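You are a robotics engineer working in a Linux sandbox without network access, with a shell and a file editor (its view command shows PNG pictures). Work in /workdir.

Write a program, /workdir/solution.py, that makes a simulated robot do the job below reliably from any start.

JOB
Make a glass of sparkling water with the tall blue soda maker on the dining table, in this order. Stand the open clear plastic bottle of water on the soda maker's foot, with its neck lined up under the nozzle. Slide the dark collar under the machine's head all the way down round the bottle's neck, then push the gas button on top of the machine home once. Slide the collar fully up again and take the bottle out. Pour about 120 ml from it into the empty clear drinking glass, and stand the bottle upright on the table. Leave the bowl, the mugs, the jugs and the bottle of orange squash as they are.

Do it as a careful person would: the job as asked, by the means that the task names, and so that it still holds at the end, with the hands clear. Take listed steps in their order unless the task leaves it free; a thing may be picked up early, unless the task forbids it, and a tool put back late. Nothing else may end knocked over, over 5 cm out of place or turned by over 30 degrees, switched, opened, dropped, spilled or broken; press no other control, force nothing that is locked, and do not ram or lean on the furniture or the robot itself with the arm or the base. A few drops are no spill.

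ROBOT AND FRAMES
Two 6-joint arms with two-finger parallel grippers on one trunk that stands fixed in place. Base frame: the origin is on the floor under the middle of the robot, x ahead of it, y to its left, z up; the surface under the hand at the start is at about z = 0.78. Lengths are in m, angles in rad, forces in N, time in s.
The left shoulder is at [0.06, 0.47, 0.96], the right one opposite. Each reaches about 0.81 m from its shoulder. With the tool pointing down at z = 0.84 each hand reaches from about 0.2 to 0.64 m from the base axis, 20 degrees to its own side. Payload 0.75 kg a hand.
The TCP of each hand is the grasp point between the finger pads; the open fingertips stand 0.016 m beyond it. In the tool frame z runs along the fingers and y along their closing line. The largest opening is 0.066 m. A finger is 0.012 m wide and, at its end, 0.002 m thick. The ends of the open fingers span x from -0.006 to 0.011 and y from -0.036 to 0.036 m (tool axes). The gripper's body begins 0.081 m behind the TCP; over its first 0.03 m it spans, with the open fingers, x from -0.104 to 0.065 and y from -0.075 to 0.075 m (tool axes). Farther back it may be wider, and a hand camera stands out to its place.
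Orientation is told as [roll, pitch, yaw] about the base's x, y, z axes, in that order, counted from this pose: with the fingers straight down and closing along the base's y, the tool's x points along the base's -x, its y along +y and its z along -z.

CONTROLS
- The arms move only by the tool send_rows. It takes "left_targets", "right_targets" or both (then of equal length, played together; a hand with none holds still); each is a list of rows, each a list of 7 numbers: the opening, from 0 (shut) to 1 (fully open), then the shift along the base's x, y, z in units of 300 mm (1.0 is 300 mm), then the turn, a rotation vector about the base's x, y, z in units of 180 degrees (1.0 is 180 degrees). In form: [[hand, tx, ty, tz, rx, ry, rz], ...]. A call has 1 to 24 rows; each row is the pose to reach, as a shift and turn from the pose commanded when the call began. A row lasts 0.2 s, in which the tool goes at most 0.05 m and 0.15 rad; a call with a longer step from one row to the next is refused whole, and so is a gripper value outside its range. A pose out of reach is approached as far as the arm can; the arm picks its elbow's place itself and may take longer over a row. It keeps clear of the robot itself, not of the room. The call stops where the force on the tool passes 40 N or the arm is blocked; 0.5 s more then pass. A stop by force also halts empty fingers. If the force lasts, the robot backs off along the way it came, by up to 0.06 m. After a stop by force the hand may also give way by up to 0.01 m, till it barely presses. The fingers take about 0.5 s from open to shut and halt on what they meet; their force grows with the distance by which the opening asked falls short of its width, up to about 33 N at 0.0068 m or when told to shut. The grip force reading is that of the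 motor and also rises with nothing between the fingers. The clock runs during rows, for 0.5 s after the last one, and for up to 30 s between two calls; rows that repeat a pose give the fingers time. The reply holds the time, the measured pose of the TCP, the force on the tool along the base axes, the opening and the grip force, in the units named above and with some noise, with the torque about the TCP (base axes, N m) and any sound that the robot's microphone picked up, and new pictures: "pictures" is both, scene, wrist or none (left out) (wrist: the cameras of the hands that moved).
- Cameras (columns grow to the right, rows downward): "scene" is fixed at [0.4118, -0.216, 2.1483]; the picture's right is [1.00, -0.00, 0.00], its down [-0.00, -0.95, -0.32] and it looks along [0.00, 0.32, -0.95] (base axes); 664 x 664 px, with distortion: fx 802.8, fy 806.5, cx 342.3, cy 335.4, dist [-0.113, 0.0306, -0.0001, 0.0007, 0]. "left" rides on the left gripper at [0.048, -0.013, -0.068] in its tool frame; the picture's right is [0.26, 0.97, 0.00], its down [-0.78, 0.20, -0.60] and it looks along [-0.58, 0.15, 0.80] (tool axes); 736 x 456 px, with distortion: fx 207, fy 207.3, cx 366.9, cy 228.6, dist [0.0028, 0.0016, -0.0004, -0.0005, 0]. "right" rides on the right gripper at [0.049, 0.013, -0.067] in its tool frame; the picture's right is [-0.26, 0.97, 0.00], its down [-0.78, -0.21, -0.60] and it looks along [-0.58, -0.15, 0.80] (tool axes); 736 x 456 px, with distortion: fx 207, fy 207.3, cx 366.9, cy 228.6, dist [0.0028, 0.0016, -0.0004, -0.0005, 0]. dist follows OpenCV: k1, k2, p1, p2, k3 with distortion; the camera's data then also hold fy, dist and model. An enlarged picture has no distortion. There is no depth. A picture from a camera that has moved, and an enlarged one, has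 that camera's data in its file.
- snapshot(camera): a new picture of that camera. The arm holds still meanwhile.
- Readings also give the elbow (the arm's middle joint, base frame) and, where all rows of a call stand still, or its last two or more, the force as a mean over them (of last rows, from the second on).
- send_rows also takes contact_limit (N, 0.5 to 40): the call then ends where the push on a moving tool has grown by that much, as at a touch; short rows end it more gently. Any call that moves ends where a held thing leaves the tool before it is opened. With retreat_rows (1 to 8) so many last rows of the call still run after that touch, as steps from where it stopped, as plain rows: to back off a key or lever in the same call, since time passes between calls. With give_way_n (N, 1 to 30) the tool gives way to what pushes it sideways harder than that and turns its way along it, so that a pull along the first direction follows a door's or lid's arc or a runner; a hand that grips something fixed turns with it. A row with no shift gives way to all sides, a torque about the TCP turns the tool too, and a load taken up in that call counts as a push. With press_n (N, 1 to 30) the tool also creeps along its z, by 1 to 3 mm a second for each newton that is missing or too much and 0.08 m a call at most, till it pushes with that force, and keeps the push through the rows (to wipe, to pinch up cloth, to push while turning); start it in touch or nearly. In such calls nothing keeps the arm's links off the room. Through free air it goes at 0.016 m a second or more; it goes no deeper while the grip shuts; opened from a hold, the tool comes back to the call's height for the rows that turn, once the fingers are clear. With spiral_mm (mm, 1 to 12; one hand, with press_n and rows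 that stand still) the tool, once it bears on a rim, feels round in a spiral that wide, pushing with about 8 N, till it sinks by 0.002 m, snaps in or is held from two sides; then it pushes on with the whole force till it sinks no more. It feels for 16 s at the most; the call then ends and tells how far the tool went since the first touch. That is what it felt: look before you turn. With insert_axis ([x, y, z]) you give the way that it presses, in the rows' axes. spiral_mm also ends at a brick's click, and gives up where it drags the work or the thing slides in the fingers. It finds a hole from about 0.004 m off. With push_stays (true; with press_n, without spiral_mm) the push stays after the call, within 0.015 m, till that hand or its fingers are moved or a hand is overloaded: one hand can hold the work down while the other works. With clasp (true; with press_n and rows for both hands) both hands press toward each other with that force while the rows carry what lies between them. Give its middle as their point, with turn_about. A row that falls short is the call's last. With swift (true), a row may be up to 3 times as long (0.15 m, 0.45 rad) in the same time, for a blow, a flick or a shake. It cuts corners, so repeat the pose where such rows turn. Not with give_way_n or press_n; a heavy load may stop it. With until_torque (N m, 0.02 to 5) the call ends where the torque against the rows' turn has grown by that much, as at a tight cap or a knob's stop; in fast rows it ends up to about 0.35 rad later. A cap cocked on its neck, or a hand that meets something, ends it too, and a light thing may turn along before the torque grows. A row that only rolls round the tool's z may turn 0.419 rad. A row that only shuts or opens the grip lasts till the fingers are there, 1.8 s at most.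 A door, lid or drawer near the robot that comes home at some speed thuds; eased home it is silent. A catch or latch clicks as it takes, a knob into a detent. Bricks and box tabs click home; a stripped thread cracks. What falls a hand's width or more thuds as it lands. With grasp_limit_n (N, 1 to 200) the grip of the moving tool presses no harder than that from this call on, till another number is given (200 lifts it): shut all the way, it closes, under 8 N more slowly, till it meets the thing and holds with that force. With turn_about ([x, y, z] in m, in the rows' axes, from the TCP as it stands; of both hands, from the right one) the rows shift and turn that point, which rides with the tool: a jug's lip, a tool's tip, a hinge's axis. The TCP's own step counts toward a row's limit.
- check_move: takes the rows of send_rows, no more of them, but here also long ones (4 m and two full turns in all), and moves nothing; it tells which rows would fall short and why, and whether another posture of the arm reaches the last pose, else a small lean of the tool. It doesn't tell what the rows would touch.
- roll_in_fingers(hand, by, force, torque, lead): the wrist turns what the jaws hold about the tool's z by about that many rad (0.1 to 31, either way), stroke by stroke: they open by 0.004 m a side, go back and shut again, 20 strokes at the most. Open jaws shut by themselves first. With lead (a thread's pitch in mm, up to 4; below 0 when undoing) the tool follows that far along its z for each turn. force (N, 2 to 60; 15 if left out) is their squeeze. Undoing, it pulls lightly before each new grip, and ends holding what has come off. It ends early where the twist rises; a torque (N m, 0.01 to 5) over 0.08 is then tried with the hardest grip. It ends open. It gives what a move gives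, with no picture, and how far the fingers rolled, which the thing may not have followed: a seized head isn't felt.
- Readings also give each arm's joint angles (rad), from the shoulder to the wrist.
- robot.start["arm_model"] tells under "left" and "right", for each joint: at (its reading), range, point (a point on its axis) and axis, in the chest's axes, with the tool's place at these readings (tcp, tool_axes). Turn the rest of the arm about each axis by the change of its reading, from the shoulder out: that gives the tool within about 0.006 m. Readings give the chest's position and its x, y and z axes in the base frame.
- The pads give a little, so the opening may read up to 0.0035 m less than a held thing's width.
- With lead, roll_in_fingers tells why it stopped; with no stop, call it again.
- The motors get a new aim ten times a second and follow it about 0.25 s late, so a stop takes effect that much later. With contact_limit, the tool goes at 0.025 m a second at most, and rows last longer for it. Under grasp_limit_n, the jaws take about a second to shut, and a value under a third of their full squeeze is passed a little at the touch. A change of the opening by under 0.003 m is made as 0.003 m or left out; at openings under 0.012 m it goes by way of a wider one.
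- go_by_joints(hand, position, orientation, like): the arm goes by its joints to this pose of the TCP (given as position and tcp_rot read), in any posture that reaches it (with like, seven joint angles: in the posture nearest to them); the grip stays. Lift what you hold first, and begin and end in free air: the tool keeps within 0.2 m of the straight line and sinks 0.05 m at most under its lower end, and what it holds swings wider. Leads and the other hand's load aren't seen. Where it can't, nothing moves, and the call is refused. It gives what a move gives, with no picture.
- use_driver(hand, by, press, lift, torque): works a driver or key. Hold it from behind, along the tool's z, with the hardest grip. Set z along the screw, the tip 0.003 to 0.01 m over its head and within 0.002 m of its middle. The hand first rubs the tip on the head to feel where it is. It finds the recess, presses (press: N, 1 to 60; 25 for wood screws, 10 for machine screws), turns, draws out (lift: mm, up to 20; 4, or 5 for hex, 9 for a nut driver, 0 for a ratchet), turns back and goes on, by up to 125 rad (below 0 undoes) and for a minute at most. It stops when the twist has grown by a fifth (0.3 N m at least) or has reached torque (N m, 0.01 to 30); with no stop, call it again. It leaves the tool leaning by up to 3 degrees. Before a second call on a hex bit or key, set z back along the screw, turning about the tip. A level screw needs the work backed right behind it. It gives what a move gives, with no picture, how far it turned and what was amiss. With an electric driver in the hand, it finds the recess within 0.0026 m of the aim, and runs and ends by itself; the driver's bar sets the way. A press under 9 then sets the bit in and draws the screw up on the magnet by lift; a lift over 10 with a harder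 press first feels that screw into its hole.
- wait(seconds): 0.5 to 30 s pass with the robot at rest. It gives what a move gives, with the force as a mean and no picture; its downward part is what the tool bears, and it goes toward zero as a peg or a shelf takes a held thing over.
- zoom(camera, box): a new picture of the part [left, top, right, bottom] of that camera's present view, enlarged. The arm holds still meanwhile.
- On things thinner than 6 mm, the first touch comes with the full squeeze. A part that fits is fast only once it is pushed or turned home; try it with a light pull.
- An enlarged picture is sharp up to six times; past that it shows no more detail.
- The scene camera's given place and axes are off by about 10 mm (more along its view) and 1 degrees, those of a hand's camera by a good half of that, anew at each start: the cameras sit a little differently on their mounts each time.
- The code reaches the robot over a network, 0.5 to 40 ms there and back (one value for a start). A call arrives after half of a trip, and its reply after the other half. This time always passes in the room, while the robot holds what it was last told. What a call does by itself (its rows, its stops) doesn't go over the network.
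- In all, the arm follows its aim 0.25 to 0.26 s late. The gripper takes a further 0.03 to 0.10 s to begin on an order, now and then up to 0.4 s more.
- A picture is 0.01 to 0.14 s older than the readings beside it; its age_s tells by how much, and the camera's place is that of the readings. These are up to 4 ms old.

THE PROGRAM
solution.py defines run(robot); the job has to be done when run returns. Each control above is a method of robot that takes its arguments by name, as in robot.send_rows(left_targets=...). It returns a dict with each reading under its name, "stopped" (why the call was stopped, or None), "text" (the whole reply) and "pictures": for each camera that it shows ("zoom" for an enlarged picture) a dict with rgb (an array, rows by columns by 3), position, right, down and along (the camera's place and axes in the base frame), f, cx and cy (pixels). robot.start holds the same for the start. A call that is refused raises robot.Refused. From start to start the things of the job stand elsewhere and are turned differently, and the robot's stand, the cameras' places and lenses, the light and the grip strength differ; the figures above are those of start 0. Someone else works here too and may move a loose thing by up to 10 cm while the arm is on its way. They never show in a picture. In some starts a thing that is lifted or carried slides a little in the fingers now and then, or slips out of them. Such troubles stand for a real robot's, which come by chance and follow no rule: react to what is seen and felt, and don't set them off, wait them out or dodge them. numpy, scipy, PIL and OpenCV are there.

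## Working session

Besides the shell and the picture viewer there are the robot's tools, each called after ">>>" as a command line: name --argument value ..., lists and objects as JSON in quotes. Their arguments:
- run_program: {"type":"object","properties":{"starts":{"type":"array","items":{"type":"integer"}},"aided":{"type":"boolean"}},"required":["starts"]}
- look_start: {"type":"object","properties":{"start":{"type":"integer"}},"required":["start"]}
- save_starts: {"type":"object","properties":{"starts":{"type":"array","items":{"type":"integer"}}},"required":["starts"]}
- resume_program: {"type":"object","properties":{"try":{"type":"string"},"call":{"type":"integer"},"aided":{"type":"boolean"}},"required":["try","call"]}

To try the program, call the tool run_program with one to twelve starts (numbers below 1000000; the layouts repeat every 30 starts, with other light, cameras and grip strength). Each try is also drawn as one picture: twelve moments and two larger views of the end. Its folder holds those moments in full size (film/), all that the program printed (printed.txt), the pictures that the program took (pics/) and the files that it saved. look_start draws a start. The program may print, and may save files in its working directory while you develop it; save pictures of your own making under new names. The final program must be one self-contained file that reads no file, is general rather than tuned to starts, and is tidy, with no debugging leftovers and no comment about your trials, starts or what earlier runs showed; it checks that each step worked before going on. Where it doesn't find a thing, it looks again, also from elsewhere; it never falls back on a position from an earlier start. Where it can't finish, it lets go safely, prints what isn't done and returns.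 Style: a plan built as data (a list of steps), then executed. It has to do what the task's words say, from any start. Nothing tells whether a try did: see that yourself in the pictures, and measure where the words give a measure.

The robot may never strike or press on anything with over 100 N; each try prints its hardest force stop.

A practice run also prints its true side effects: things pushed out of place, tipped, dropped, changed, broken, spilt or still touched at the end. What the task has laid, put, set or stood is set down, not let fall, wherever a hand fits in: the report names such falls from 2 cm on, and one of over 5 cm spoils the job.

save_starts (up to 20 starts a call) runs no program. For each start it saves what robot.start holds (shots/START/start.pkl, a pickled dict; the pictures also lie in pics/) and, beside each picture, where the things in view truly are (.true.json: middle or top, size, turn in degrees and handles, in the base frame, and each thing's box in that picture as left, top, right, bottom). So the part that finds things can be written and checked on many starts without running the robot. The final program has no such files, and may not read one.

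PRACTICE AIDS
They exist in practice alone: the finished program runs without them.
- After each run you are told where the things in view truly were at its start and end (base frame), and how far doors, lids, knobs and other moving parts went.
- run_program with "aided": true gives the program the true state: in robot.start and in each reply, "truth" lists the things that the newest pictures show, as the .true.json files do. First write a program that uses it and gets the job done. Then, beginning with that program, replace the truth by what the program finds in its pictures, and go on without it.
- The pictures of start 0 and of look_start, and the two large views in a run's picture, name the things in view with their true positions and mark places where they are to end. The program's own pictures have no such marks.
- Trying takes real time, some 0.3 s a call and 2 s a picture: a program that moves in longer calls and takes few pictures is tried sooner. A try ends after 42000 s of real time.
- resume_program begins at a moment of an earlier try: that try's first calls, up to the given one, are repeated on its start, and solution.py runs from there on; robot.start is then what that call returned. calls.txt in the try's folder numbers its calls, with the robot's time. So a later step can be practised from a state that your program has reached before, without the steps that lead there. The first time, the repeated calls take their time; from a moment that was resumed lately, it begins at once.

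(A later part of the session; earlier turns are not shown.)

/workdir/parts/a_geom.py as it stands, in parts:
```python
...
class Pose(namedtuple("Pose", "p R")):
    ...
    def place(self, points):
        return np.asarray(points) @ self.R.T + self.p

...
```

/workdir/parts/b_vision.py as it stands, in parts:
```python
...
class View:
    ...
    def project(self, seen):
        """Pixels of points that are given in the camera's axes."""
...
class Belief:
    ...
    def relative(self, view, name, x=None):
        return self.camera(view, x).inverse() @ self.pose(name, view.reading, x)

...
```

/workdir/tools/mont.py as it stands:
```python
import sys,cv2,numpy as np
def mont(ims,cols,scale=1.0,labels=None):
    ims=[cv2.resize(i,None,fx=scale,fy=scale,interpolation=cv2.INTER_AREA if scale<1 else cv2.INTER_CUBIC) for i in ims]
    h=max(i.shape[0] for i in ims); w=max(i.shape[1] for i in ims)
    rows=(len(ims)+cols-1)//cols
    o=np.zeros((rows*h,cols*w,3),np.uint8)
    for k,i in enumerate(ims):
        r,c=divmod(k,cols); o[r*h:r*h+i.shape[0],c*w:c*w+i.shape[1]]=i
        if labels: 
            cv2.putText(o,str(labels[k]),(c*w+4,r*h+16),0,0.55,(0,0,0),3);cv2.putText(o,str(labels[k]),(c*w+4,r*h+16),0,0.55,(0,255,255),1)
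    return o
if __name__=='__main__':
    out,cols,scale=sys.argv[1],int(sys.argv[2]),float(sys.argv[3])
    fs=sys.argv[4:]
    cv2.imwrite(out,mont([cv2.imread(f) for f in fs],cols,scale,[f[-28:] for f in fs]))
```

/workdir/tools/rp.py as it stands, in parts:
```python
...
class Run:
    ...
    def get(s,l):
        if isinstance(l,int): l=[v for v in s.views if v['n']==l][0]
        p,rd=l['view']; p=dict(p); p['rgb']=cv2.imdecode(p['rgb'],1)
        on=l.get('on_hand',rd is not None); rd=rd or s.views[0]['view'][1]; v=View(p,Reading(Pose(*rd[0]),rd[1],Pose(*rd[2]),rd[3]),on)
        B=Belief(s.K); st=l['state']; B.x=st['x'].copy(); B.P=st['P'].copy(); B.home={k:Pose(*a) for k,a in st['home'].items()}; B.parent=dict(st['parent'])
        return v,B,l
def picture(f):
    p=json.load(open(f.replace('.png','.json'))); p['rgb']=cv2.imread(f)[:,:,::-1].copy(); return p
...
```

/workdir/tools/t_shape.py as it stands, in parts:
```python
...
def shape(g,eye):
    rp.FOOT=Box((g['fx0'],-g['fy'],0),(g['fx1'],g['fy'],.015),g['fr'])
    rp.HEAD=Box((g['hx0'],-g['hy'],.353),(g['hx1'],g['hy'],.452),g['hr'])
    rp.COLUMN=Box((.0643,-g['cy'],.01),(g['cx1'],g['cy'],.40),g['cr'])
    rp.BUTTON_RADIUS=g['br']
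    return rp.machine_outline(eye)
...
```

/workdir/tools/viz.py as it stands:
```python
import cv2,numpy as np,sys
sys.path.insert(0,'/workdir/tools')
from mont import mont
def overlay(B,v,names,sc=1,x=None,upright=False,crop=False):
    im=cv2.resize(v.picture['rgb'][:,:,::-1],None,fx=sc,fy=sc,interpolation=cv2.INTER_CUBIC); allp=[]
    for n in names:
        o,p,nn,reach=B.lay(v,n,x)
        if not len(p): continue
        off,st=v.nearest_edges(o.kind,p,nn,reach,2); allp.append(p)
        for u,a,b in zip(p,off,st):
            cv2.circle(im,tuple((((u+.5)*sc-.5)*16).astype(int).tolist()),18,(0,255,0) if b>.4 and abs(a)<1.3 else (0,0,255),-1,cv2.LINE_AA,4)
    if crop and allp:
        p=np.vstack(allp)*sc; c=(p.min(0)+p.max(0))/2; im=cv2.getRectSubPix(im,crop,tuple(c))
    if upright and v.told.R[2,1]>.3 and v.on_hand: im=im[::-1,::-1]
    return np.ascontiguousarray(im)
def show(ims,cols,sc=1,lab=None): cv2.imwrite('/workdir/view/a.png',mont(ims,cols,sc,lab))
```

```bash
cd /workdir; ls tools runs; cat tools/rp.py tools/mock.py; cat solution.py | tail -120
```

```text
runs:
003_start0
004_start0
005_start10
005_start6
005_start9
006_start1
006_start2
006_start3
006_start4
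006_start5
006_start6
006_start7
006_start8
007_start6
008_start0
009_start0
010_start0
011_start0
012_start0
013_start0
015_start1
015_start10
015_start11
015_start12
015_start2
015_start3
015_start4
015_start5
015_start6
015_start7
015_start8
015_start9
016_start0
016_start17
016_start7
017_start0
017_start17
017_start7
018_start7
019_start7
020_start7
021_start7

tools:
bfit.py
bundle.py
ffit.py
fric.py
g.pkl
g2.pkl
geo.py
kin.py
last.py
mfit.py
mfit2.log
mfit2.py
mock.py
mont.py
raw.py
reach.py
rp.py
summ.py
t_f.py
t_false.py
t_fric.py
t_held.py
t_lag.py
t_lv.py
t_prof.py
t_scene.py
t_seat.py
t_shape.py
t_wall.py
t_zoom.py
t_zsweep.py
up.py
viz.py
"offline access to a run's logged views"
import sys,json,pickle,time,glob
sys.path.insert(0,'/workdir/tools')
exec(open('/workdir/parts/a_geom.py').read()+open('/workdir/parts/b_vision.py').read())
from viz import *
np.set_printoptions(linewidth=200,suppress=True)
def mm(v): return np.round(np.asarray(v)*1000,1).tolist()
def dg(v): return np.round(np.degrees(v),1).tolist()
class Run:
    def __init__(s,name):
        s.dir=glob.glob(f'/workdir/runs/{name}*')[0]; L=pickle.load(open(s.dir+'/log.pkl','rb')); s.log=L['log']; s.start=L['start']; s.K=Linkage(s.start)
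        s.views=[l for l in s.log if l['k']=='view']
    def get(s,l):
        if isinstance(l,int): l=[v for v in s.views if v['n']==l][0]
        p,rd=l['view']; p=dict(p); p['rgb']=cv2.imdecode(p['rgb'],1)
        on=l.get('on_hand',rd is not None); rd=rd or s.views[0]['view'][1]; v=View(p,Reading(Pose(*rd[0]),rd[1],Pose(*rd[2]),rd[3]),on)
        B=Belief(s.K); st=l['state']; B.x=st['x'].copy(); B.P=st['P'].copy(); B.home={k:Pose(*a) for k,a in st['home'].items()}; B.parent=dict(st['parent'])
        return v,B,l
def picture(f):
    p=json.load(open(f.replace('.png','.json'))); p['rgb']=cv2.imread(f)[:,:,::-1].copy(); return p
def start_of(s):
    r=pickle.load(open(f'/workdir/shots/{s}/start.pkl','rb')); T={t['name']:t for t in json.load(open(f'/workdir/shots/{s}/pics/000_scene.true.json'))['things']}
    K=Linkage(r); tool=tool_reading(r); q=K.joints(r); rd=Reading(tool,q,K.forward(q)[0].inverse()@tool,r['left_opening']); return r,T,K,rd
if __name__=='__main__':
    R=Run(sys.argv[1]); ims=[];lab=[]; sc=float(sys.argv[3])
    for n in sys.argv[4:]:
        v,B,l=R.get(int(n)); names=[t for t in l['tag'] if t in B.home]
        sh=[round(float(B.observe(v,t,.3)),2) for t in names]
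        ims.append(overlay(B,v,names,sc,upright=True)); lab.append(f'{n} {sh}')
    show(ims,int(sys.argv[2]),1,lab)
"kinematic smoke test of solution.py: no physics, vision stubbed by the truth"
import sys,pickle,json,os
os.chdir('/tmp')
src=open('/workdir/solution.py').read()
G={'__name__':'solution'}; exec(compile(src.replace("print('\\n' * 1500)","pass"),'solution.py','exec'),G); globals().update({k:v for k,v in G.items() if not k.startswith('__')})
class Robot:
    class Refused(Exception): pass
    def __init__(s,n,script=None):
        s.start=pickle.load(open(f'/workdir/shots/{n}/start.pkl','rb')); s.T={t['name']:t for t in json.load(open(f'/workdir/shots/{n}/pics/000_scene.true.json'))['things']}
        s.K=Linkage(s.start); s.q=s.K.joints(s.start); s.rest=s.K.forward(s.q)[0].inverse()@tool_reading(s.start); s.cmd=s.K.forward(s.q)[0]; s.t=0; s.op=.066; s.n=0; s.floor=None; s.script=script or {}; s.worst=9
        s.seat=np.array(s.T["soda maker's seat"]['top'])
    def reply(s,text='',stopped=None):
        s.n+=1; t=s.K.forward(s.q)[0]@s.rest; q=np.array(s.start['left_joint angles']); q[s.K.moving]=s.q
        return dict(left_position=t.p.tolist(),left_tcp_rot=Rotation.from_matrix(t.R@FINGERS_DOWN).as_euler('xyz').tolist(),**{'left_joint angles':q.tolist()},left_opening=s.op,left_ft_force=[0,0,0],clock=s.t,text=text,stopped=stopped,pictures={})
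    def send_rows(s,left_targets):
        assert 1<=len(left_targets)<=24; o=s.cmd; last=np.zeros(6); text=''
        for r in left_targets:
            tw=np.r_[np.array(r[1:4])*.3,np.array(r[4:])*np.pi]; assert np.linalg.norm(tw[:3]-last[:3])<.05 and np.linalg.norm(turn_between(turn(last[3:]),turn(tw[3:])))<.15,(tw,last); last=tw
            s.cmd=o.nudged(tw); c=s.cmd; fl=TABLE+NECK+.015*(flat(c.p-s.seat)<.06); c=c.shifted(UP*max(0,fl-c.p[2])) if s.op==.0342 and c.R[2,0]<-.99 else c; s.q,miss=s.K.solve(c,s.q); s.t+=.2; assert miss<.01,miss
            s.worst=min(s.worst,np.abs(s.q[:,None]-s.K.limits).min())
        p=s.cmd.p; s.t+=.5
        if r[0]>0: s.op=.066*r[0]
        elif s.op>.035: s.op=.0342 if abs(s.cmd.R[2,0])>.8 and p[2]<1.05 else .006 if p[2]<1.14 else 0
        if p[2]>1.2 and flat(p-s.seat)<.04 and s.cmd.place(FINGERTIP)[2]<1.236: text='heard: click'
        if s.script.get('slip')==s.n: s.op=0; return s.reply(stopped='the held thing left')
        if s.script.get('halt')==s.n: return s.reply(stopped='force')
        return s.reply(text)
    def wait(s,seconds): s.t+=seconds; return s.reply()
    def snapshot(s,camera):
        p=dict(s.start['pictures'][camera])
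        if camera=='left':
            c=s.K.forward(s.q)[0]@s.rest@tool_reading(s.start).inverse()@Pose(np.array(p['position']),np.array([p['right'],p['down'],p['along']]).T); p.update(position=c.p,right=c.R[:,0],down=c.R[:,1],along=c.R[:,2])
        return dict(s.reply(),pictures={camera:p})
    def zoom(s,camera,box):
        h,w=s.start['pictures'][camera]['rgb'].shape[:2]; assert 0<=box[0]<box[2]<=w and 0<=box[1]<box[3]<=h,box
        return dict(s.reply(),pictures={'zoom':s.snapshot(camera)['pictures'][camera]})
def test(n,script=None):
    r=Robot(n,script)
    def sweep(self,view,name,low,high,height=0,*a):
        if name in self.home and self.parent[name] is None: return [(1,self.pose(name))]
        return [(1,standing(*(r.seat if name=='machine' else r.T[{'bottle':'soda bottle','glass':'juice glass'}[name]]['centre'])[:2],height))]
    Belief.sweep=sweep; Belief.fit=lambda self,view,names,x=None,**k:(self.x,self.P,{n:.9 for n in names}); Belief.snap=lambda self,v,n,x:x
    if 'water_level' in G:
        lv=[0.]
        def level(belief,view):
            t=np.degrees(np.arccos(belief.pose('bottle',view.reading).R[2,2])); lv[0]=max(lv[0],.004+(t-83)*.006); return max(lv[0],.004),.9*(lv[0]>.006)
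        G['water_level']=level
    G['run'](r); print('== start',n,'t',round(r.t),'calls',r.n,'limit margin',round(r.worst,2))
if __name__=='__main__':
    for n in sys.argv[1].split(','): test(int(n),eval(sys.argv[2]) if len(sys.argv)>2 else None)
import numpy as np, pickle
def run(robot):
    def say(tag, r, snap):
        c = {}
        if snap:
            s = robot.snapshot(camera='left'); T = {t['name']: t for t in s.get('truth', [])}; c = T.get('soda maker collar', {})
        print(tag, r['clock'], np.round(r['left_position'], 4).tolist(), r.get('left_mean force', r['left_ft_force']), np.round(r['left_joint angles'], 3)[[1, 3, 5]].tolist(), c.get('now', ''), c.get('centre', ''), (r['stopped'] or '')[:20], 'heard' in r['text'] and r['text'][r['text'].index('heard'):][:30] or '')
    def step(d, n=2, snap=False):
        rows = [[0, *(np.array(d) * (i + 1) / n / .3).tolist(), 0, 0, 0] for i in range(n)]
        r = robot.send_rows(left_targets=rows + rows[-1:] * 2); say(d[2], r, snap); return r
    z0 = robot.start['left_position'][2]
    for top in (.02, .085, .04):
        print('up')
        for i in range(30):
            r = step([0, 0, .012], snap=i % 3 == 2)
            if r['stopped'] or r['left_ft_force'][2] < -33 or r['left_position'][2] > z0 + top: break
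        print('down')
        for i in range(30):
            r = step([0, 0, -.012], snap=i % 3 == 2)
            if r['stopped'] or r['left_ft_force'][2] > 21: break
    print('\n' * 1500)
```

```bash
cd /workdir; cat tools/t_lv.py tools/t_wall.py tools/viz.py tools/t_lag.py; ls runs/017_start0 runs/017_start0/pics | head -40
```

```text
from rp import *
R=Run(sys.argv[1]); ims=[]; lab=[]
for n in map(int,sys.argv[2:]):
    v,B,l=R.get(n); B.observe(v,'bottle',.3); B.observe(v,'glass',.3); rel=B.relative(v,'glass'); sc=2.2
    c=v.project(rel.place([0,0,.04])); c[0]=np.clip(c[0],170,736-170)
    raw=cv2.resize(v.picture['rgb'][:,:,::-1],None,fx=sc,fy=sc,interpolation=cv2.INTER_CUBIC); im=overlay(B,v,['glass'],sc)
    for h,col in ((.006,(255,0,0)),(.02,(255,255,0)),(.05,(255,0,255))):
        r=np.interp(h,[0,.095],[.0263,.0328]); p=v.project(rel.place(circle(r,h,'x',count=40).points))
        for u in p: cv2.circle(im,tuple(((u+.5)*sc).astype(int).tolist()),1,col,-1)
    for i in (raw,im): ims.append(cv2.getRectSubPix(i,(750,440),tuple(c*sc))); lab.append(n)
show(ims,2,1,lab)
from rp import *
R=Run(sys.argv[1]); ims=[]; lab=[]
for n in map(int,sys.argv[2:]):
    v,B,l=R.get(n); rel=B.relative(v,'glass'); eye=rel.inverse().p
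    hs=np.arange(-.005,.096,.0005); an=heading_of(eye)+np.pi+deg(np.arange(-100,101,2.))
    r=np.interp(hs,[0,.095],[.0263,.0328]); pts=np.stack([r[:,None]*np.cos(an),r[:,None]*np.sin(an),hs[:,None]+0*an],-1)
    im=v.colours(v.project(rel.place(pts)))[::-1,:,::-1].clip(0,255).astype(np.uint8).copy()
    im=cv2.resize(im,None,fx=2,fy=2)
    for h in np.arange(0,.1,.01): y=int((hs[-1]-h)/.0005*2); cv2.line(im,(0,y),(6,y),(0,0,255))
    ims.append(im); lab.append(n)
show(ims,8,1,lab)
import cv2,numpy as np,sys
sys.path.insert(0,'/workdir/tools')
from mont import mont
def overlay(B,v,names,sc=1,x=None,upright=False,crop=False):
    im=cv2.resize(v.picture['rgb'][:,:,::-1],None,fx=sc,fy=sc,interpolation=cv2.INTER_CUBIC); allp=[]
    for n in names:
        o,p,nn,reach=B.lay(v,n,x)
        if not len(p): continue
        off,st=v.nearest_edges(o.kind,p,nn,reach,2); allp.append(p)
        for u,a,b in zip(p,off,st):
            cv2.circle(im,tuple((((u+.5)*sc-.5)*16).astype(int).tolist()),18,(0,255,0) if b>.4 and abs(a)<1.3 else (0,0,255),-1,cv2.LINE_AA,4)
    if crop and allp:
        p=np.vstack(allp)*sc; c=(p.min(0)+p.max(0))/2; im=cv2.getRectSubPix(im,crop,tuple(c))
    if upright and v.told.R[2,1]>.3 and v.on_hand: im=im[::-1,::-1]
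    return np.ascontiguousarray(im)
def show(ims,cols,sc=1,lab=None): cv2.imwrite('/workdir/view/a.png',mont(ims,cols,sc,lab))
import sys
from rp import *
def aims(R):
    "replays the commanded pose from the rows"
    K=R.K; tool=tool_reading(R.start); q=K.joints(R.start)
    aim=K.solve(Pose(tool.p,turn(np.cross(tool.R[:,2],-UP))@tool.R),q)[0]; out={}
    for l in R.log:
        if l['k']=='view':
            if 'arm' in l: aim=l['arm']['aim']
            continue
        if l['k']=='send_rows':
            row=np.array(l['kw']['left_targets'][-1]); o=K.forward(aim)[0]
            aim=K.solve(o.nudged(np.r_[row[1:4]*.3,row[4:]*np.pi]),aim)[0]
            if l['r']['stopped']: aim=K.joints(l['r'])
        out[l['n']]=(aim.copy(),l)
    return out
if __name__=='__main__':
    R=Run(sys.argv[1]); A=aims(R)
    for n in range(int(sys.argv[2]),int(sys.argv[3])+1):
        if n in A:
            aim,l=A[n]; r=l['r']; q=R.K.joints(r); t,J=R.K.forward(q)
            tau=-J.T@np.r_[r['left_ft_force'],r['left_ft_torque']]
            print(n,l['by'][:18].ljust(18),'z',mm(t.p[2]-TABLE),'q',np.round(q,3),'lag',np.round((aim-q)*1000).astype(int),'tau',np.round(tau,1),'F',np.round(r['left_ft_force']).astype(int),'pitch',dg(np.arcsin(-t.R[2,2])),r['left_grasp_force'])
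runs/017_start0:
calls.txt
film
film.png
log.pkl
pics
printed.txt
solution.py

runs/017_start0/pics:
000_left.json
000_left.png
000_right.json
000_right.png
000_scene.json
000_scene.png
001_scene.json
001_scene.png
002_scene.json
002_scene.png
003_zoom.json
003_zoom.png
004_scene.json
004_scene.png
005_zoom.json
005_zoom.png
007_left.json
007_left.png
008_zoom.json
008_zoom.png
014_zoom.json
014_zoom.png
015_left.json
015_left.png
023_zoom.json
023_zoom.png
024_left.json
024_left.png
029_left.json
029_left.png
```

View /workdir/runs/017_start0/film.png

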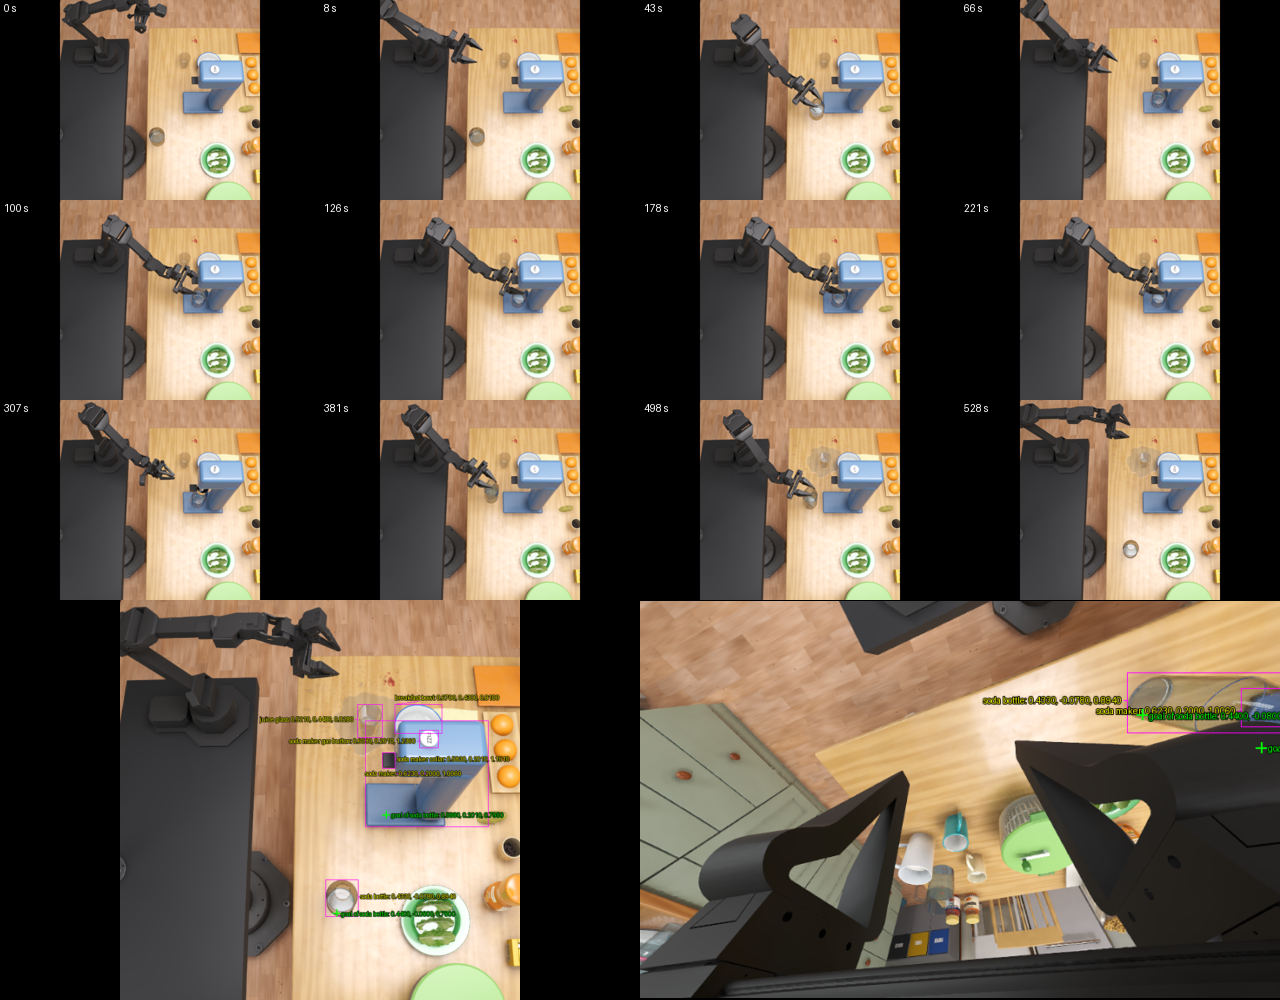

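```bash
cd /workdir; grep -v '^$' runs/017_start0/printed.txt | sed "s/; glass true[^;]*//; s/ bottle true/ B/; s/ !! None \['stops so far[^]]*\]//" | cut -c1-175 | awk '$1+0>=300 || /tilt [0-9]+.0 level/' | head -150
```

```text
300 t331 move<slide_collar [-61.5, 0.9, 341.7] F[8, -3, -22] op 0.0064
301 t332 set_grip<slide_collar [-61.5, 0.8, 341.4] F[-12, 6, -4] op 0.0062
302 t334 set_grip<slide_collar [-62.3, -1.1, 341.4] F[-5, 4, -3] op 0.0362
303 t336 move<slide_collar [-103.6, 22.2, 336.3] F[13, -9, 1] op 0.0364
   304 look ('collar',) -> 0.52 [0.79, 0.52] B [1.0, 0.0, 130.0] tilt 0 err [1.9, -0.6, -1.2]; collar 0.0/0.0025
305 t337 move<slide_collar [-158.6, 55.1, 341.3] F[12, -8, -1] op 0.0364
306 t342 move<go<pick_up<take_out [-142.9, 71.5, 237.3] F[3, -2, 8] op 0.0364
307 t343 move<go<pick_up<take_out [-141.2, 72.8, 233.7] F[2, 0, 8] op 0.0364
308 t344 set_grip<pick_up<take_out [-142.2, 72.0, 233.1] F[2, -3, 1] op 0.066
   309 look ('bottle',) -> 0.52 [0.86, 0.52] base [2.6, 0.8, 14.8] B [1.0, 0.0, 130.0] tilt 0 err [1.7, 1.0, -1.2]; collar 0.0/0.0027
310 t347 move<settle<pick_up<take_out [-61.0, 31.1, 232.4] F[-13, 8, 2] op 0.066
311 t348 move<settle<pick_up<take_out [-59.6, 30.6, 231.0] F[-4, 1, -8] op 0.066
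312 t349 move<settle<pick_up<take_out [-59.2, 32.5, 232.2] F[11, -7, -4] op 0.066
   313 look ('bottle',) -> 0.59 [0.83, 0.59] base [2.5, 0.0, 14.8] B [1.0, 0.0, 130.0] tilt 0 err [1.6, 0.2, -1.2]; collar 0.0/0.0027
314 t350 move<glide<pick_up<take_out [-36.0, 20.7, 232.5] F[-12, 7, 1] op 0.066
315 t352 move<glide<pick_up<take_out [-15.5, 10.0, 232.0] F[-13, 7, 2] op 0.066
316 t353 move<glide<pick_up<take_out [2.4, -0.5, 231.9] F[-13, 8, 2] op 0.066
   317 look ('bottle',) -> 0.68 [0.92, 0.68] base [2.0, 0.1, 14.6] B [1.0, 0.0, 130.0] tilt 0 err [1.1, 0.2, -1.4]; collar 0.0/0.0027
318 t354 move<settle<pick_up<take_out [2.5, -1.9, 231.4] F[10, -5, 0] op 0.066
319 t355 move<settle<pick_up<take_out [2.7, 0.1, 230.3] F[11, -7, -2] op 0.066
320 t356 move<settle<pick_up<take_out [1.8, 0.6, 229.4] F[12, -8, -2] op 0.066
321 t357 move<settle<pick_up<take_out [3.1, 1.6, 230.8] F[-3, 2, -9] op 0.066
322 t358 move<settle<pick_up<take_out [3.2, 0.6, 232.1] F[-1, 0, -8] op 0.066
323 t359 set_grip<pick_up<take_out [2.8, 0.1, 232.7] F[2, 0, -3] op 0.0344
324 t361 move<pick_up<take_out [4.1, -0.5, 232.7] F[0, 1, -6] op 0.0344
   325 look ('bottle',) -> 0.63 [0.85, 0.63] base [-0.2, -0.8, 13.0] held [-0.3, 0.1, -1.5] [0.3, -0.4] lean [0.7, 0.2] B [1.0, 0.0, 130.0] tilt 0 err [0.4, -0.2, -3.0]; colla
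326 t362 move<settle<pick_up<take_out [3.3, -2.0, 234.8] F[1, -2, -15] op 0.0344
327 t363 move<settle<pick_up<take_out [3.7, -0.8, 237.8] F[2, -2, -16] op 0.0344
328 t364 move<glide<shift<take_out [3.6, 0.2, 239.5] F[17, -10, -13] op 0.0344
   329 look ('bottle',) -> 0.62 [0.89, 0.62] base [3.1, 2.5, 22.6] held [-0.3, -0.0, -1.9] [0.2, -0.3] lean [-0.3, -0.4] B [2.0, 2.0, 139.0] tilt 1 err [0.6, -0.3, -2.4]; coll
330 t365 move<glide<shift<take_out [-12.0, -7.2, 240.0] F[17, -9, -11] op 0.0344
331 t366 move<glide<shift<take_out [-27.4, -19.5, 240.7] F[16, -9, -11] op 0.0344
332 t368 move<glide<shift<take_out [-42.9, -28.2, 237.8] F[16, -10, -12] op 0.0344
   333 look ('bottle',) -> 0.64 [0.98, 0.64] base [-45.0, -26.8, 18.7] held [-0.5, 0.0, -2.0] [0.2, -0.6] lean [-0.0, -0.0] B [-45.0, -27.0, 137.0] tilt 0 err [0.0, 0.3, -4.3]
334 t369 move<settle<shift<take_out [-44.3, -27.8, 241.7] F[0, 0, -14] op 0.0344
335 t370 move<settle<shift<take_out [-44.2, -27.7, 243.2] F[-10, 7, 1] op 0.0344
336 t371 move<glide<shift<take_out [-59.8, -36.7, 237.8] F[16, -9, -9] op 0.0344
337 t372 move<glide<shift<take_out [-74.2, -44.9, 240.4] F[16, -9, -11] op 0.0344
338 t374 move<glide<shift<take_out [-90.2, -53.9, 238.9] F[14, -11, -10] op 0.0344
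   339 look ('bottle',) -> 0.62 [0.89, 0.62] base [-91.1, -53.4, 20.1] held [-0.0, -0.0, -2.0] [0.4, -0.8] lean [-0.1, 0.2] B [-92.0, -53.0, 139.0] tilt 0 err [0.8, 0.1, -4.9]
340 t375 move<glide<shift<take_out [-106.2, -63.7, 238.9] F[14, -10, -12] op 0.0344
341 t376 move<glide<shift<take_out [-120.2, -71.8, 241.7] F[14, -11, -12] op 0.0344
342 t378 move<glide<shift<take_out [-137.3, -80.9, 239.8] F[13, -10, -12] op 0.0344
   343 look ('bottle',) -> 0.79 [0.85, 0.79] base [-140.2, -76.4, 22.9] held [-0.8, -0.1, -2.4] [-0.2, -0.1] lean [0.4, -0.8] B [-141.0, -79.0, 141.0] tilt 0 err [1.6, 1.0, -4
   344 look ('bottle',) -> 0.81 [0.82, 0.81] base [-140.3, -76.7, 22.9] held [-0.7, -0.2, -2.4] [-0.1, -0.1] lean [0.5, -0.8] B [-141.0, -79.0, 141.0] tilt 0 err [1.6, 0.9, -4
   345 locate ('glass',) -> 1.0 [0.31, 0.84, 0.84] held [-0.7, -0.2, -2.4] [-0.1, -0.1] lean [0.5, -0.8] B [-141.0, -79.0, 141.0] tilt 0 err [1.6, 0.9, -4.1]; collar 0.0/0.002
346 t381 move<carry<pour [-149.1, 23.8, 243.9] F[12, -10, -9] op 0.0344
   347 look ('bottle',) -> 0.68 [0.83, 0.68] base [-146.5, 21.8, 29.5] held [0.1, -0.3, -1.9] [0.0, -0.6] lean [-1.0, 0.8] B [-150.0, 25.0, 144.0] tilt 1 err [1.6, -1.5, -0.5]
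348 t384 move<carry<pour [-158.2, 130.8, 246.2] F[13, -7, -12] op 0.0344
   349 look ('bottle',) -> 0.64 [0.74, 0.64] base [-158.6, 129.7, 27.1] held [0.0, -0.3, -2.3] [-0.2, -1.0] lean [-0.7, 0.5] B [-158.0, 133.0, 143.0] tilt 0 err [-1.9, -2.1, -
350 t386 move<carry<pour [-64.9, 124.4, 244.4] F[-14, 4, -3] op 0.0344
   351 look ('bottle',) -> 0.79 [0.98, 0.79] base [-70.4, 124.2, 26.5] held [-0.5, -0.0, -2.4] [-0.3, -0.2] lean [0.3, 0.1] B [-65.0, 124.0, 142.0] tilt 0 err [-4.7, 0.4, -1.6
   352 locate ('glass',) -> 0.0 [0.28, 0.36, 0.63] held [-0.5, -0.0, -2.4] [-0.3, -0.2] lean [0.3, 0.1] B [-65.0, 124.0, 142.0] tilt 0 err [-4.7, 0.4, -1.6]; collar 0.0/0.0027
353 t388 move<pour [-63.6, 125.3, 243.7] F[-12, 8, 0] op 0.0344
354 t392 tip_to<pour [-62.0, 164.6, 231.9] F[1, -2, 0] op 0.0344
   355 look ('bottle',) -> 0.77 [0.77, 0.77] base [-66.2, 60.0, 44.8] held [-0.7, -0.2, -2.4] [-0.3, -0.3] lean [0.3, 27.1] B [-63.0, 115.0, 141.0] tilt 28 err [-1.6, -1.1, 4.
357 t395 tip_to<pour [-61.4, 203.0, 188.0] F[5, -3, 4] op 0.0344
   358 look ('bottle',) -> 0.68 [1.0, 0.68] base [-74.1, 37.2, 45.3] held [-0.6, -0.3, -2.3] [-0.4, -0.3] lean [1.7, 44.3] B [-64.0, 125.0, 118.0] tilt 50 err [-5.0, 0.2, -0.4
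360 t397 tip_to<pour [-59.8, 228.4, 144.2] F[-10, 0, 5] op 0.0344
   361 look ('bottle',) -> 0.61 [0.0, 0.61] base [-69.8, 26.9, 63.4] held [-0.7, -0.6, -2.4] [-0.4, -0.0] lean [0.9, 53.1] B [-60.0, 133.0, 105.0] tilt 67 err [-5.8, -0.4, 1.1
364 t399 tip_to<pour [-59.9, 230.1, 142.2] F[8, -3, -9] op 0.0344
365 t401 wait<pour [-60.3, 230.2, 142.1] F[9, -1, -8] op 0.0344
   tilt 72.0 level 0.0715 0.59 177
367 t403 tip_to<pour [-60.2, 229.4, 143.8] F[-4, 0, -10] op 0.0344
368 t405 wait<pour [-59.6, 229.2, 145.1] F[-1, -1, -9] op 0.0344
   tilt 75.0 level 0.069 0.63 170
370 t406 tip_to<pour [-59.7, 230.3, 144.7] F[11, -1, -20] op 0.0344
371 t408 wait<pour [-60.1, 230.4, 144.6] F[9, -1, -19] op 0.0344
   tilt 76.0 level 0.0695 0.62 171
373 t409 tip_to<pour [-59.9, 230.2, 146.7] F[10, -2, -20] op 0.0344
374 t411 wait<pour [-60.5, 230.1, 147.3] F[9, -2, -20] op 0.0344
   tilt 77.0 level 0.071 0.58 176
376 t412 tip_to<pour [-59.4, 230.9, 148.5] F[-12, 0, 4] op 0.0344
377 t414 wait<pour [-58.7, 230.8, 149.1] F[-9, 0, 5] op 0.0344
   tilt 78.0 level 0.0695 0.52 171
379 t416 tip_to<pour [-60.2, 231.3, 147.8] F[5, -1, 1] op 0.0344
380 t418 wait<pour [-60.5, 231.2, 147.2] F[3, -1, 0] op 0.0344
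   tilt 79.0 level 0.0705 0.5 174
382 t419 tip_to<pour [-60.6, 231.6, 146.7] F[-4, 0, -18] op 0.0344
383 t421 wait<pour [-60.0, 231.7, 147.4] F[-2, 0, -17] op 0.0344
   tilt 80.0 level 0.071 0.52 176
385 t422 tip_to<pour [-59.7, 231.6, 147.7] F[-4, 0, -17] op 0.0344
386 t424 wait<pour [-59.2, 231.8, 148.4] F[1, -1, -18] op 0.0344
   tilt 81.0 level 0.071 0.51 176
388 t425 tip_to<pour [-60.1, 231.5, 148.1] F[11, -1, -14] op 0.0344
389 t427 wait<pour [-60.4, 231.5, 148.3] F[8, -2, -15] op 0.0344
   tilt 82.0 level 0.071 0.43 176
391 t428 tip_to<pour [-60.4, 231.0, 148.4] F[-7, 0, 2] op 0.0344
392 t430 wait<pour [-60.0, 231.3, 148.9] F[-6, 0, 1] op 0.0344
   tilt 83.0 level 0.075 0.37 188
394 t432 tip_to<pour [-59.9, 231.8, 147.4] F[-6, 0, -3] op 0.0344
395 t434 wait<pour [-59.6, 231.9, 147.6] F[-5, 1, -2] op 0.0344
   tilt 84.0 level 0.0735 0.37 184
397 t435 tip_to<pour [-59.6, 231.7, 148.0] F[12, 1, -15] op 0.0344
398 t437 wait<pour [-59.9, 231.7, 148.2] F[10, -1, -14] op 0.0344
   tilt 85.0 level 0.074 0.32 185
400 t438 tip_to<pour [-59.9, 232.1, 150.4] F[10, -3, -19] op 0.0344
401 t440 wait<pour [-60.2, 232.1, 150.4] F[9, -1, -18] op 0.0344
   tilt 86.0 level 0.0695 0.27 171
403 t441 tip_to<pour [-60.1, 232.6, 151.8] F[-8, 3, 4] op 0.0344
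404 t443 wait<pour [-59.7, 232.5, 152.1] F[-7, 2, 3] op 0.0344
   tilt 87.0 level 0.0645 0.31 156
406 t444 tip_to<pour [-59.6, 232.3, 151.3] F[-7, 1, 0] op 0.0344
407 t446 wait<pour [-59.5, 232.0, 151.3] F[-5, 0, 4] op 0.0344
   tilt 88.0 level 0.0085 0.65 10
409 t447 tip_to<pour [-59.6, 232.1, 149.6] F[5, -1, 3] op 0.0344
410 t449 wait<pour [-60.1, 232.3, 148.6] F[4, -2, 3] op 0.0344
   tilt 89.0 level 0.018 0.74 32
412 t451 tip_to<pour [-60.2, 235.6, 148.2] F[6, 0, -15] op 0.0344
413 t453 wait<pour [-60.3, 235.6, 148.6] F[5, 0, -14] op 0.0344
   tilt 90.0 level 0.0365 0.5 78
415 t454 tip_to<pour [-60.3, 231.9, 149.2] F[-2, 0, -13] op 0.0344
416 t456 wait<pour [-60.0, 231.3, 150.0] F[-2, 0, -13] op 0.0344
   tilt 91.0 level 0.055 0.44 129
418 t457 tip_to<pour [-59.7, 234.0, 149.4] F[-5, 0, -16] op 0.0344
419 t459 wait<pour [-58.9, 234.3, 150.2] F[-2, -1, -16] op 0.0344
   tilt 92.0 level 0.0515 0.47 119
421 t460 tip_to<pour [-58.8, 234.3, 150.7] F[10, -2, -14] op 0.0344
422 t462 wait<pour [-59.3, 234.2, 151.1] F[9, -1, -14] op 0.0344
   tilt 93.0 level 0.059 0.68 140
424 t463 tip_to<pour [-59.2, 234.1, 152.9] F[8, -3, -17] op 0.0342
425 t465 wait<pour [-59.4, 234.3, 152.8] F[8, -2, -14] op 0.0342
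   tilt 94.0 level 0.068 0.56 167
427 t466 tip_to<pour [-60.0, 234.7, 153.5] F[4, -1, 4] op 0.0342
428 t468 wait<pour [-60.3, 234.8, 153.0] F[3, -1, 4] op 0.0342
   tilt 95.0 level 0.0755 0.38 190
430 t469 tip_to<pour [-59.8, 236.9, 151.9] F[-10, 2, 2] op 0.0342
431 t471 wait<pour [-59.4, 236.8, 152.0] F[-7, 2, 4] op 0.0342
   tilt 96.0 level 0.0785 0.45 199
433 t472 tip_to<pour [-59.5, 235.3, 151.9] F[-3, -1, 4] op 0.0342
434 t474 wait<pour [-59.4, 235.4, 151.8] F[-2, -1, 4] op 0.0342
   tilt 97.0 level 0.005 0.34 2
436 t476 tip_to<pour [-59.7, 237.1, 151.0] F[5, 1, 3] op 0.0342
437 t478 wait<pour [-59.9, 237.0, 150.1] F[3, 1, 3] op 0.0342
   tilt 98.0 level 0.005 0.24 2
439 t479 tip_to<pour [-60.2, 235.2, 151.6] F[-2, 2, -9] op 0.0342
440 t481 wait<pour [-59.9, 235.0, 152.6] F[1, 1, -10] op 0.0342
   tilt 99.0 level 0.003 0.12 0
442 t484 tip_to<pour [-59.9, 229.9, 147.7] F[-10, 2, 5] op 0.0342
443 t486 wait<pour [-59.4, 229.4, 147.8] F[-6, 1, 7] op 0.0342
446 t491 tip_to<pour [-63.3, 129.3, 241.9] F[-10, 7, 2] op 0.0342
447 t492 tip_to<pour [-62.7, 126.1, 240.7] F[-11, 7, 3] op 0.0342
448 t493 move<pour [-61.7, 123.7, 241.2] F[-11, 6, -1] op 0.0342
449 t495 move<carry<stand_bottle [-155.3, 130.4, 243.6] F[12, -7, -6] op 0.0342
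   450 look ('bottle',) -> 0.7 [0.73, 0.7] base [-154.8, 122.4, 28.3] held [-0.5, -0.2, -3.1] [-0.7, -0.1] lean [-0.5, 1.3] B [-155.0, 128.0, 142.0] tilt 1 err [-0.8, -3.0, 0.
451 t498 move<carry<stand_bottle [-152.7, -14.0, 241.9] F[-9, 11, -1] op 0.0342
   452 look ('bottle',) -> 0.65 [0.88, 0.65] base [-155.6, -9.6, 22.7] held [-0.6, 0.1, -2.8] [-0.8, -0.1] lean [-0.6, -1.0] B [-157.0, -10.0, 138.0] tilt 1 err [0.3, -1.5, -1
453 t501 move<carry<stand_bottle [-148.0, -146.2, 237.0] F[-9, 13, 0] op 0.0342
   454 look ('bottle',) -> 0.83 [0.91, 0.83] base [-152.4, -145.8, 18.4] held [-0.3, -0.1, -2.8] [-0.5, -0.1] lean [0.7, 0.3] B [-153.0, -144.0, 135.0] tilt 1 err [2.1, -1.2, 
455 t504 move<carry<stand_bottle [-148.3, -281.4, 239.9] F[-10, 18, 0] op 0.0342
```

```bash
cd /workdir/tools; cat > t_pv.py <<'E'
from rp import *
R=Run(sys.argv[1]); ims=[]; lab=[]
for n in map(int,sys.argv[2:]):
    v,B,l=R.get(n); rel=B.relative(v,'glass'); sc=2.0
    c=v.project(rel.place([0,0,.06]))
    raw=cv2.resize(v.picture['rgb'][:,:,::-1],None,fx=sc,fy=sc,interpolation=cv2.INTER_CUBIC)
    ims.append(cv2.getRectSubPix(raw,(640,400),tuple(c*sc))); lab.append(n)
show(ims,3,1,lab)
E
python3 t_pv.py 017_start0 366 405 408 411 414 417 420 423 426 429 432 444
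```

```text
(no output)
```

View /workdir/view/a.png

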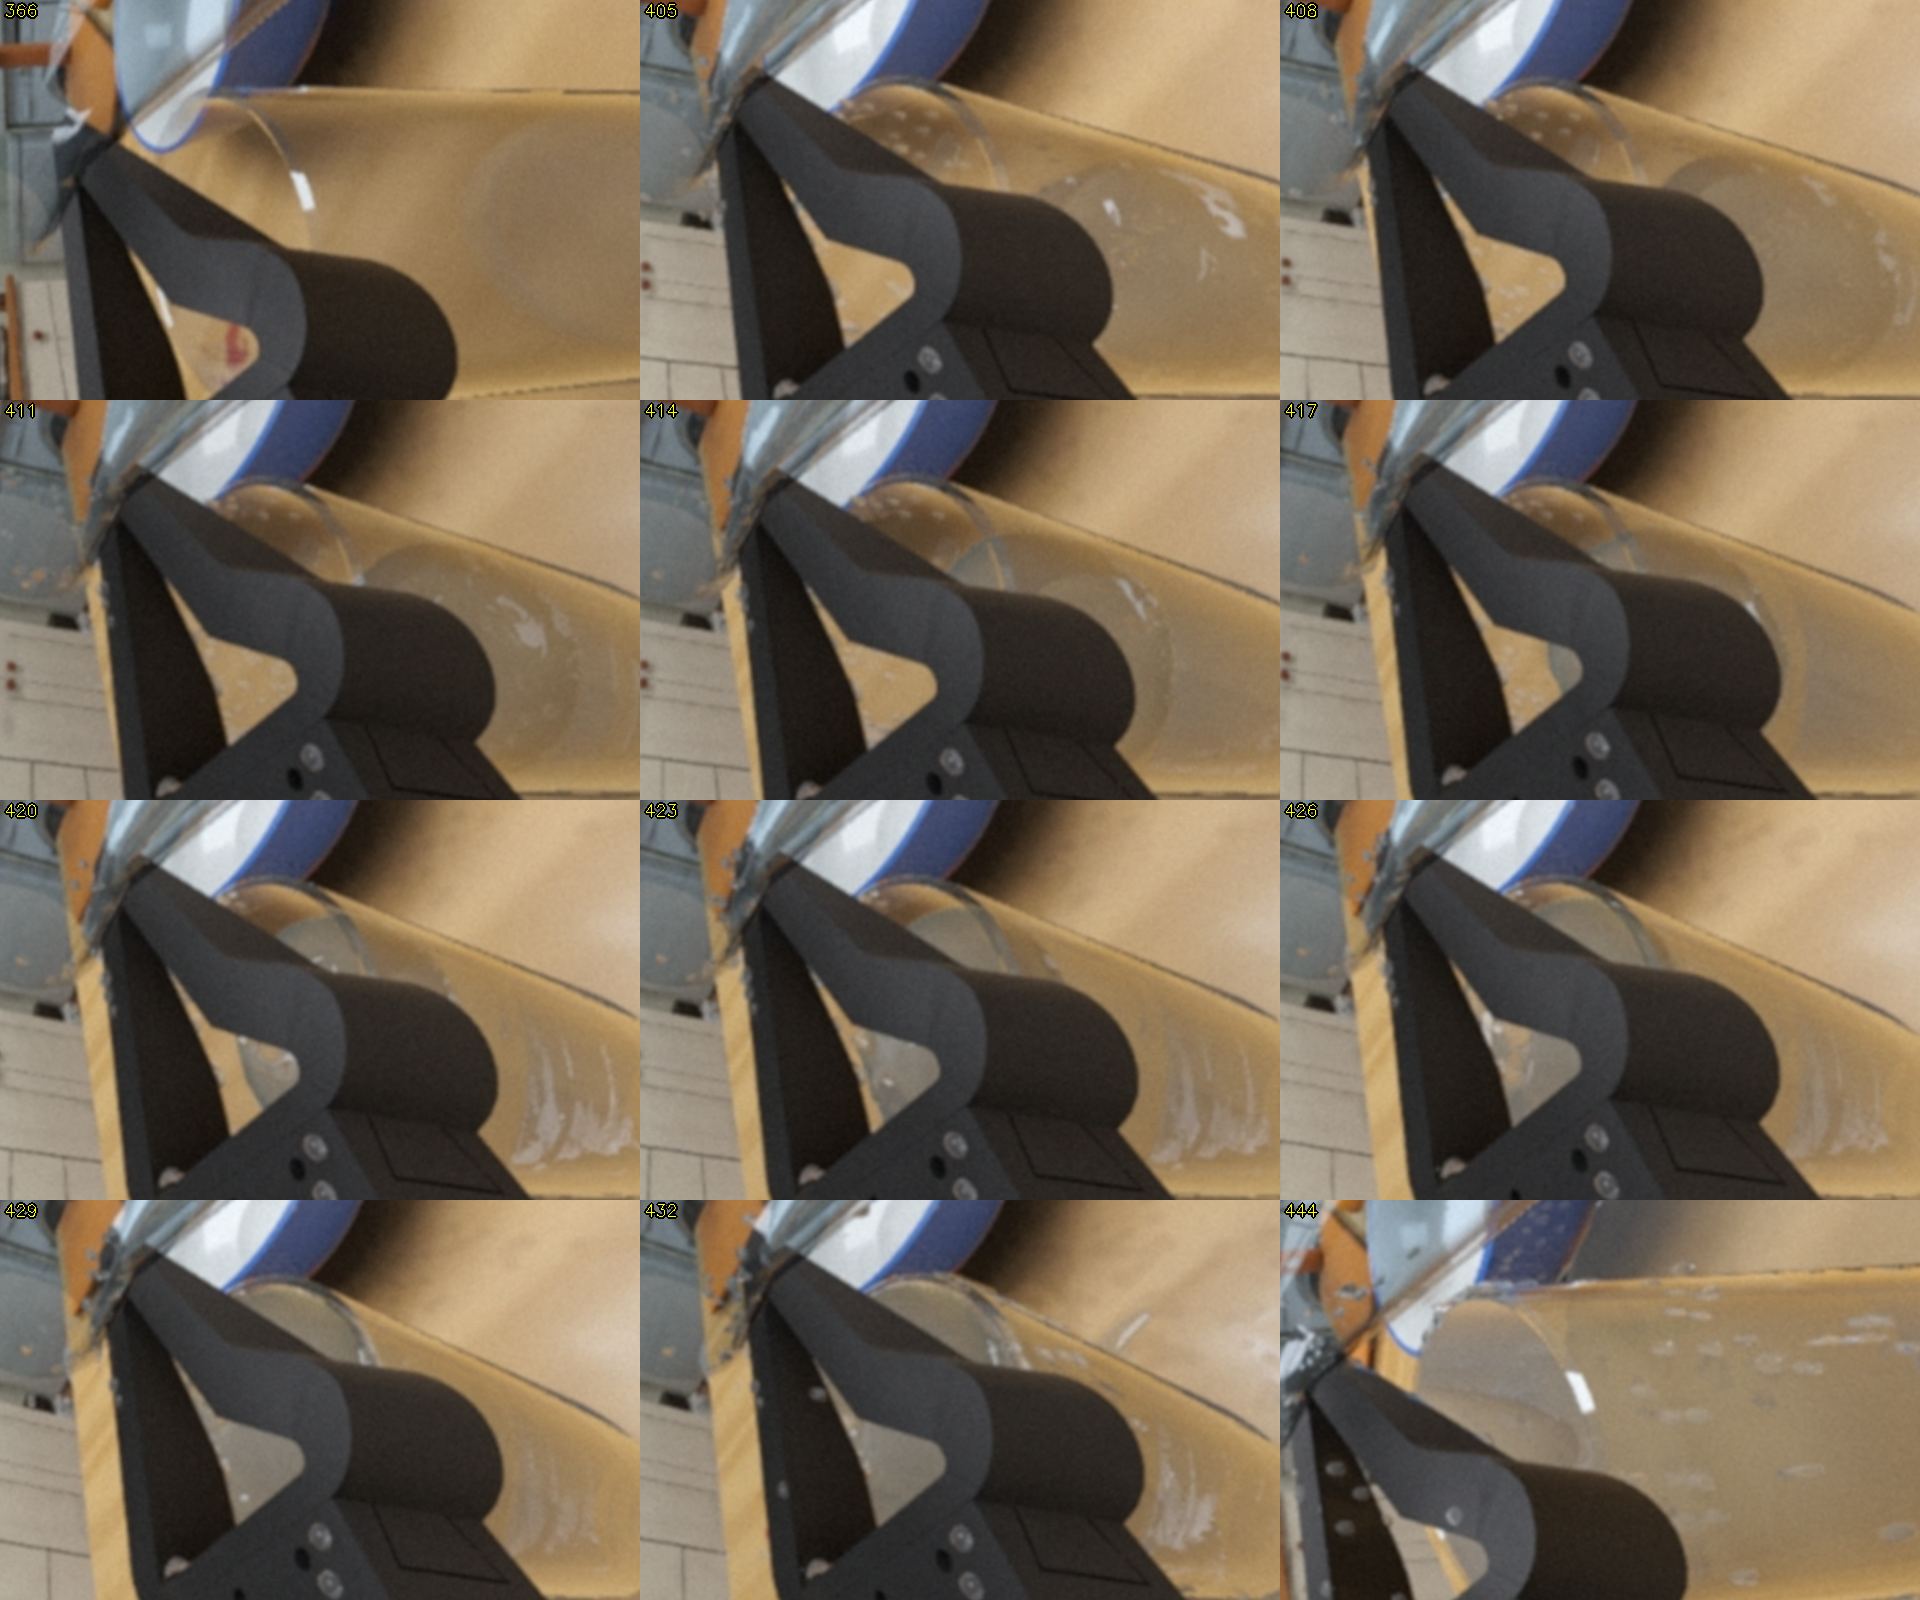

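```bash
cd /workdir/tools; cat > t_all.py <<'E'
from rp import *
R=Run(sys.argv[1]); ims=[]; lab=[]
for n in map(int,sys.argv[2:]):
    v,B,l=R.get(n); im=v.picture['rgb'][:,:,::-1]; s=600/max(im.shape[:2]); im=cv2.resize(im,None,fx=s,fy=s,interpolation=cv2.INTER_AREA)
    o=np.zeros((600,600,3),np.uint8); o[:im.shape[0],:im.shape[1]]=im; ims.append(o); lab.append(n)
show(ims,3,1,lab)
E
python3 -c "
from rp import *
R=Run('017_start0'); print([(v['n'],v['by'][:14]) for v in R.views if v['n']>340 and (v['n']<366 or v['n']>440)])"
python3 t_all.py 017_start0 345 356 359 362 363 445
```

```text
[(343, '_logged_view<l'), (344, '_logged_view<l'), (345, '_logged_view<c'), (347, '_logged_view<l'), (349, '_logged_view<l'), (351, '_logged_view<l'), (352, '_logged_view<c'), (355, '_logged_view<l'), (356, '_logged_view<c'), (358, '_logged_view<l'), (359, '_logged_view<c'), (361, '_logged_view<l'), (362, '_logged_view<c'), (363, '_logged_view<c'), (441, '_logged_view<p'), (444, '_logged_view<p'), (445, '_logged_view<c'), (450, '_logged_view<l'), (452, '_logged_view<l'), (454, '_logged_view<l'), (456, '_logged_view<l'), (458, '_logged_view<l'), (467, '_logged_view<l'), (470, '_logged_view<c'), (471, '_logged_view<c'), (474, '_logged_view<l'), (475, '_logged_view<c')]
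```

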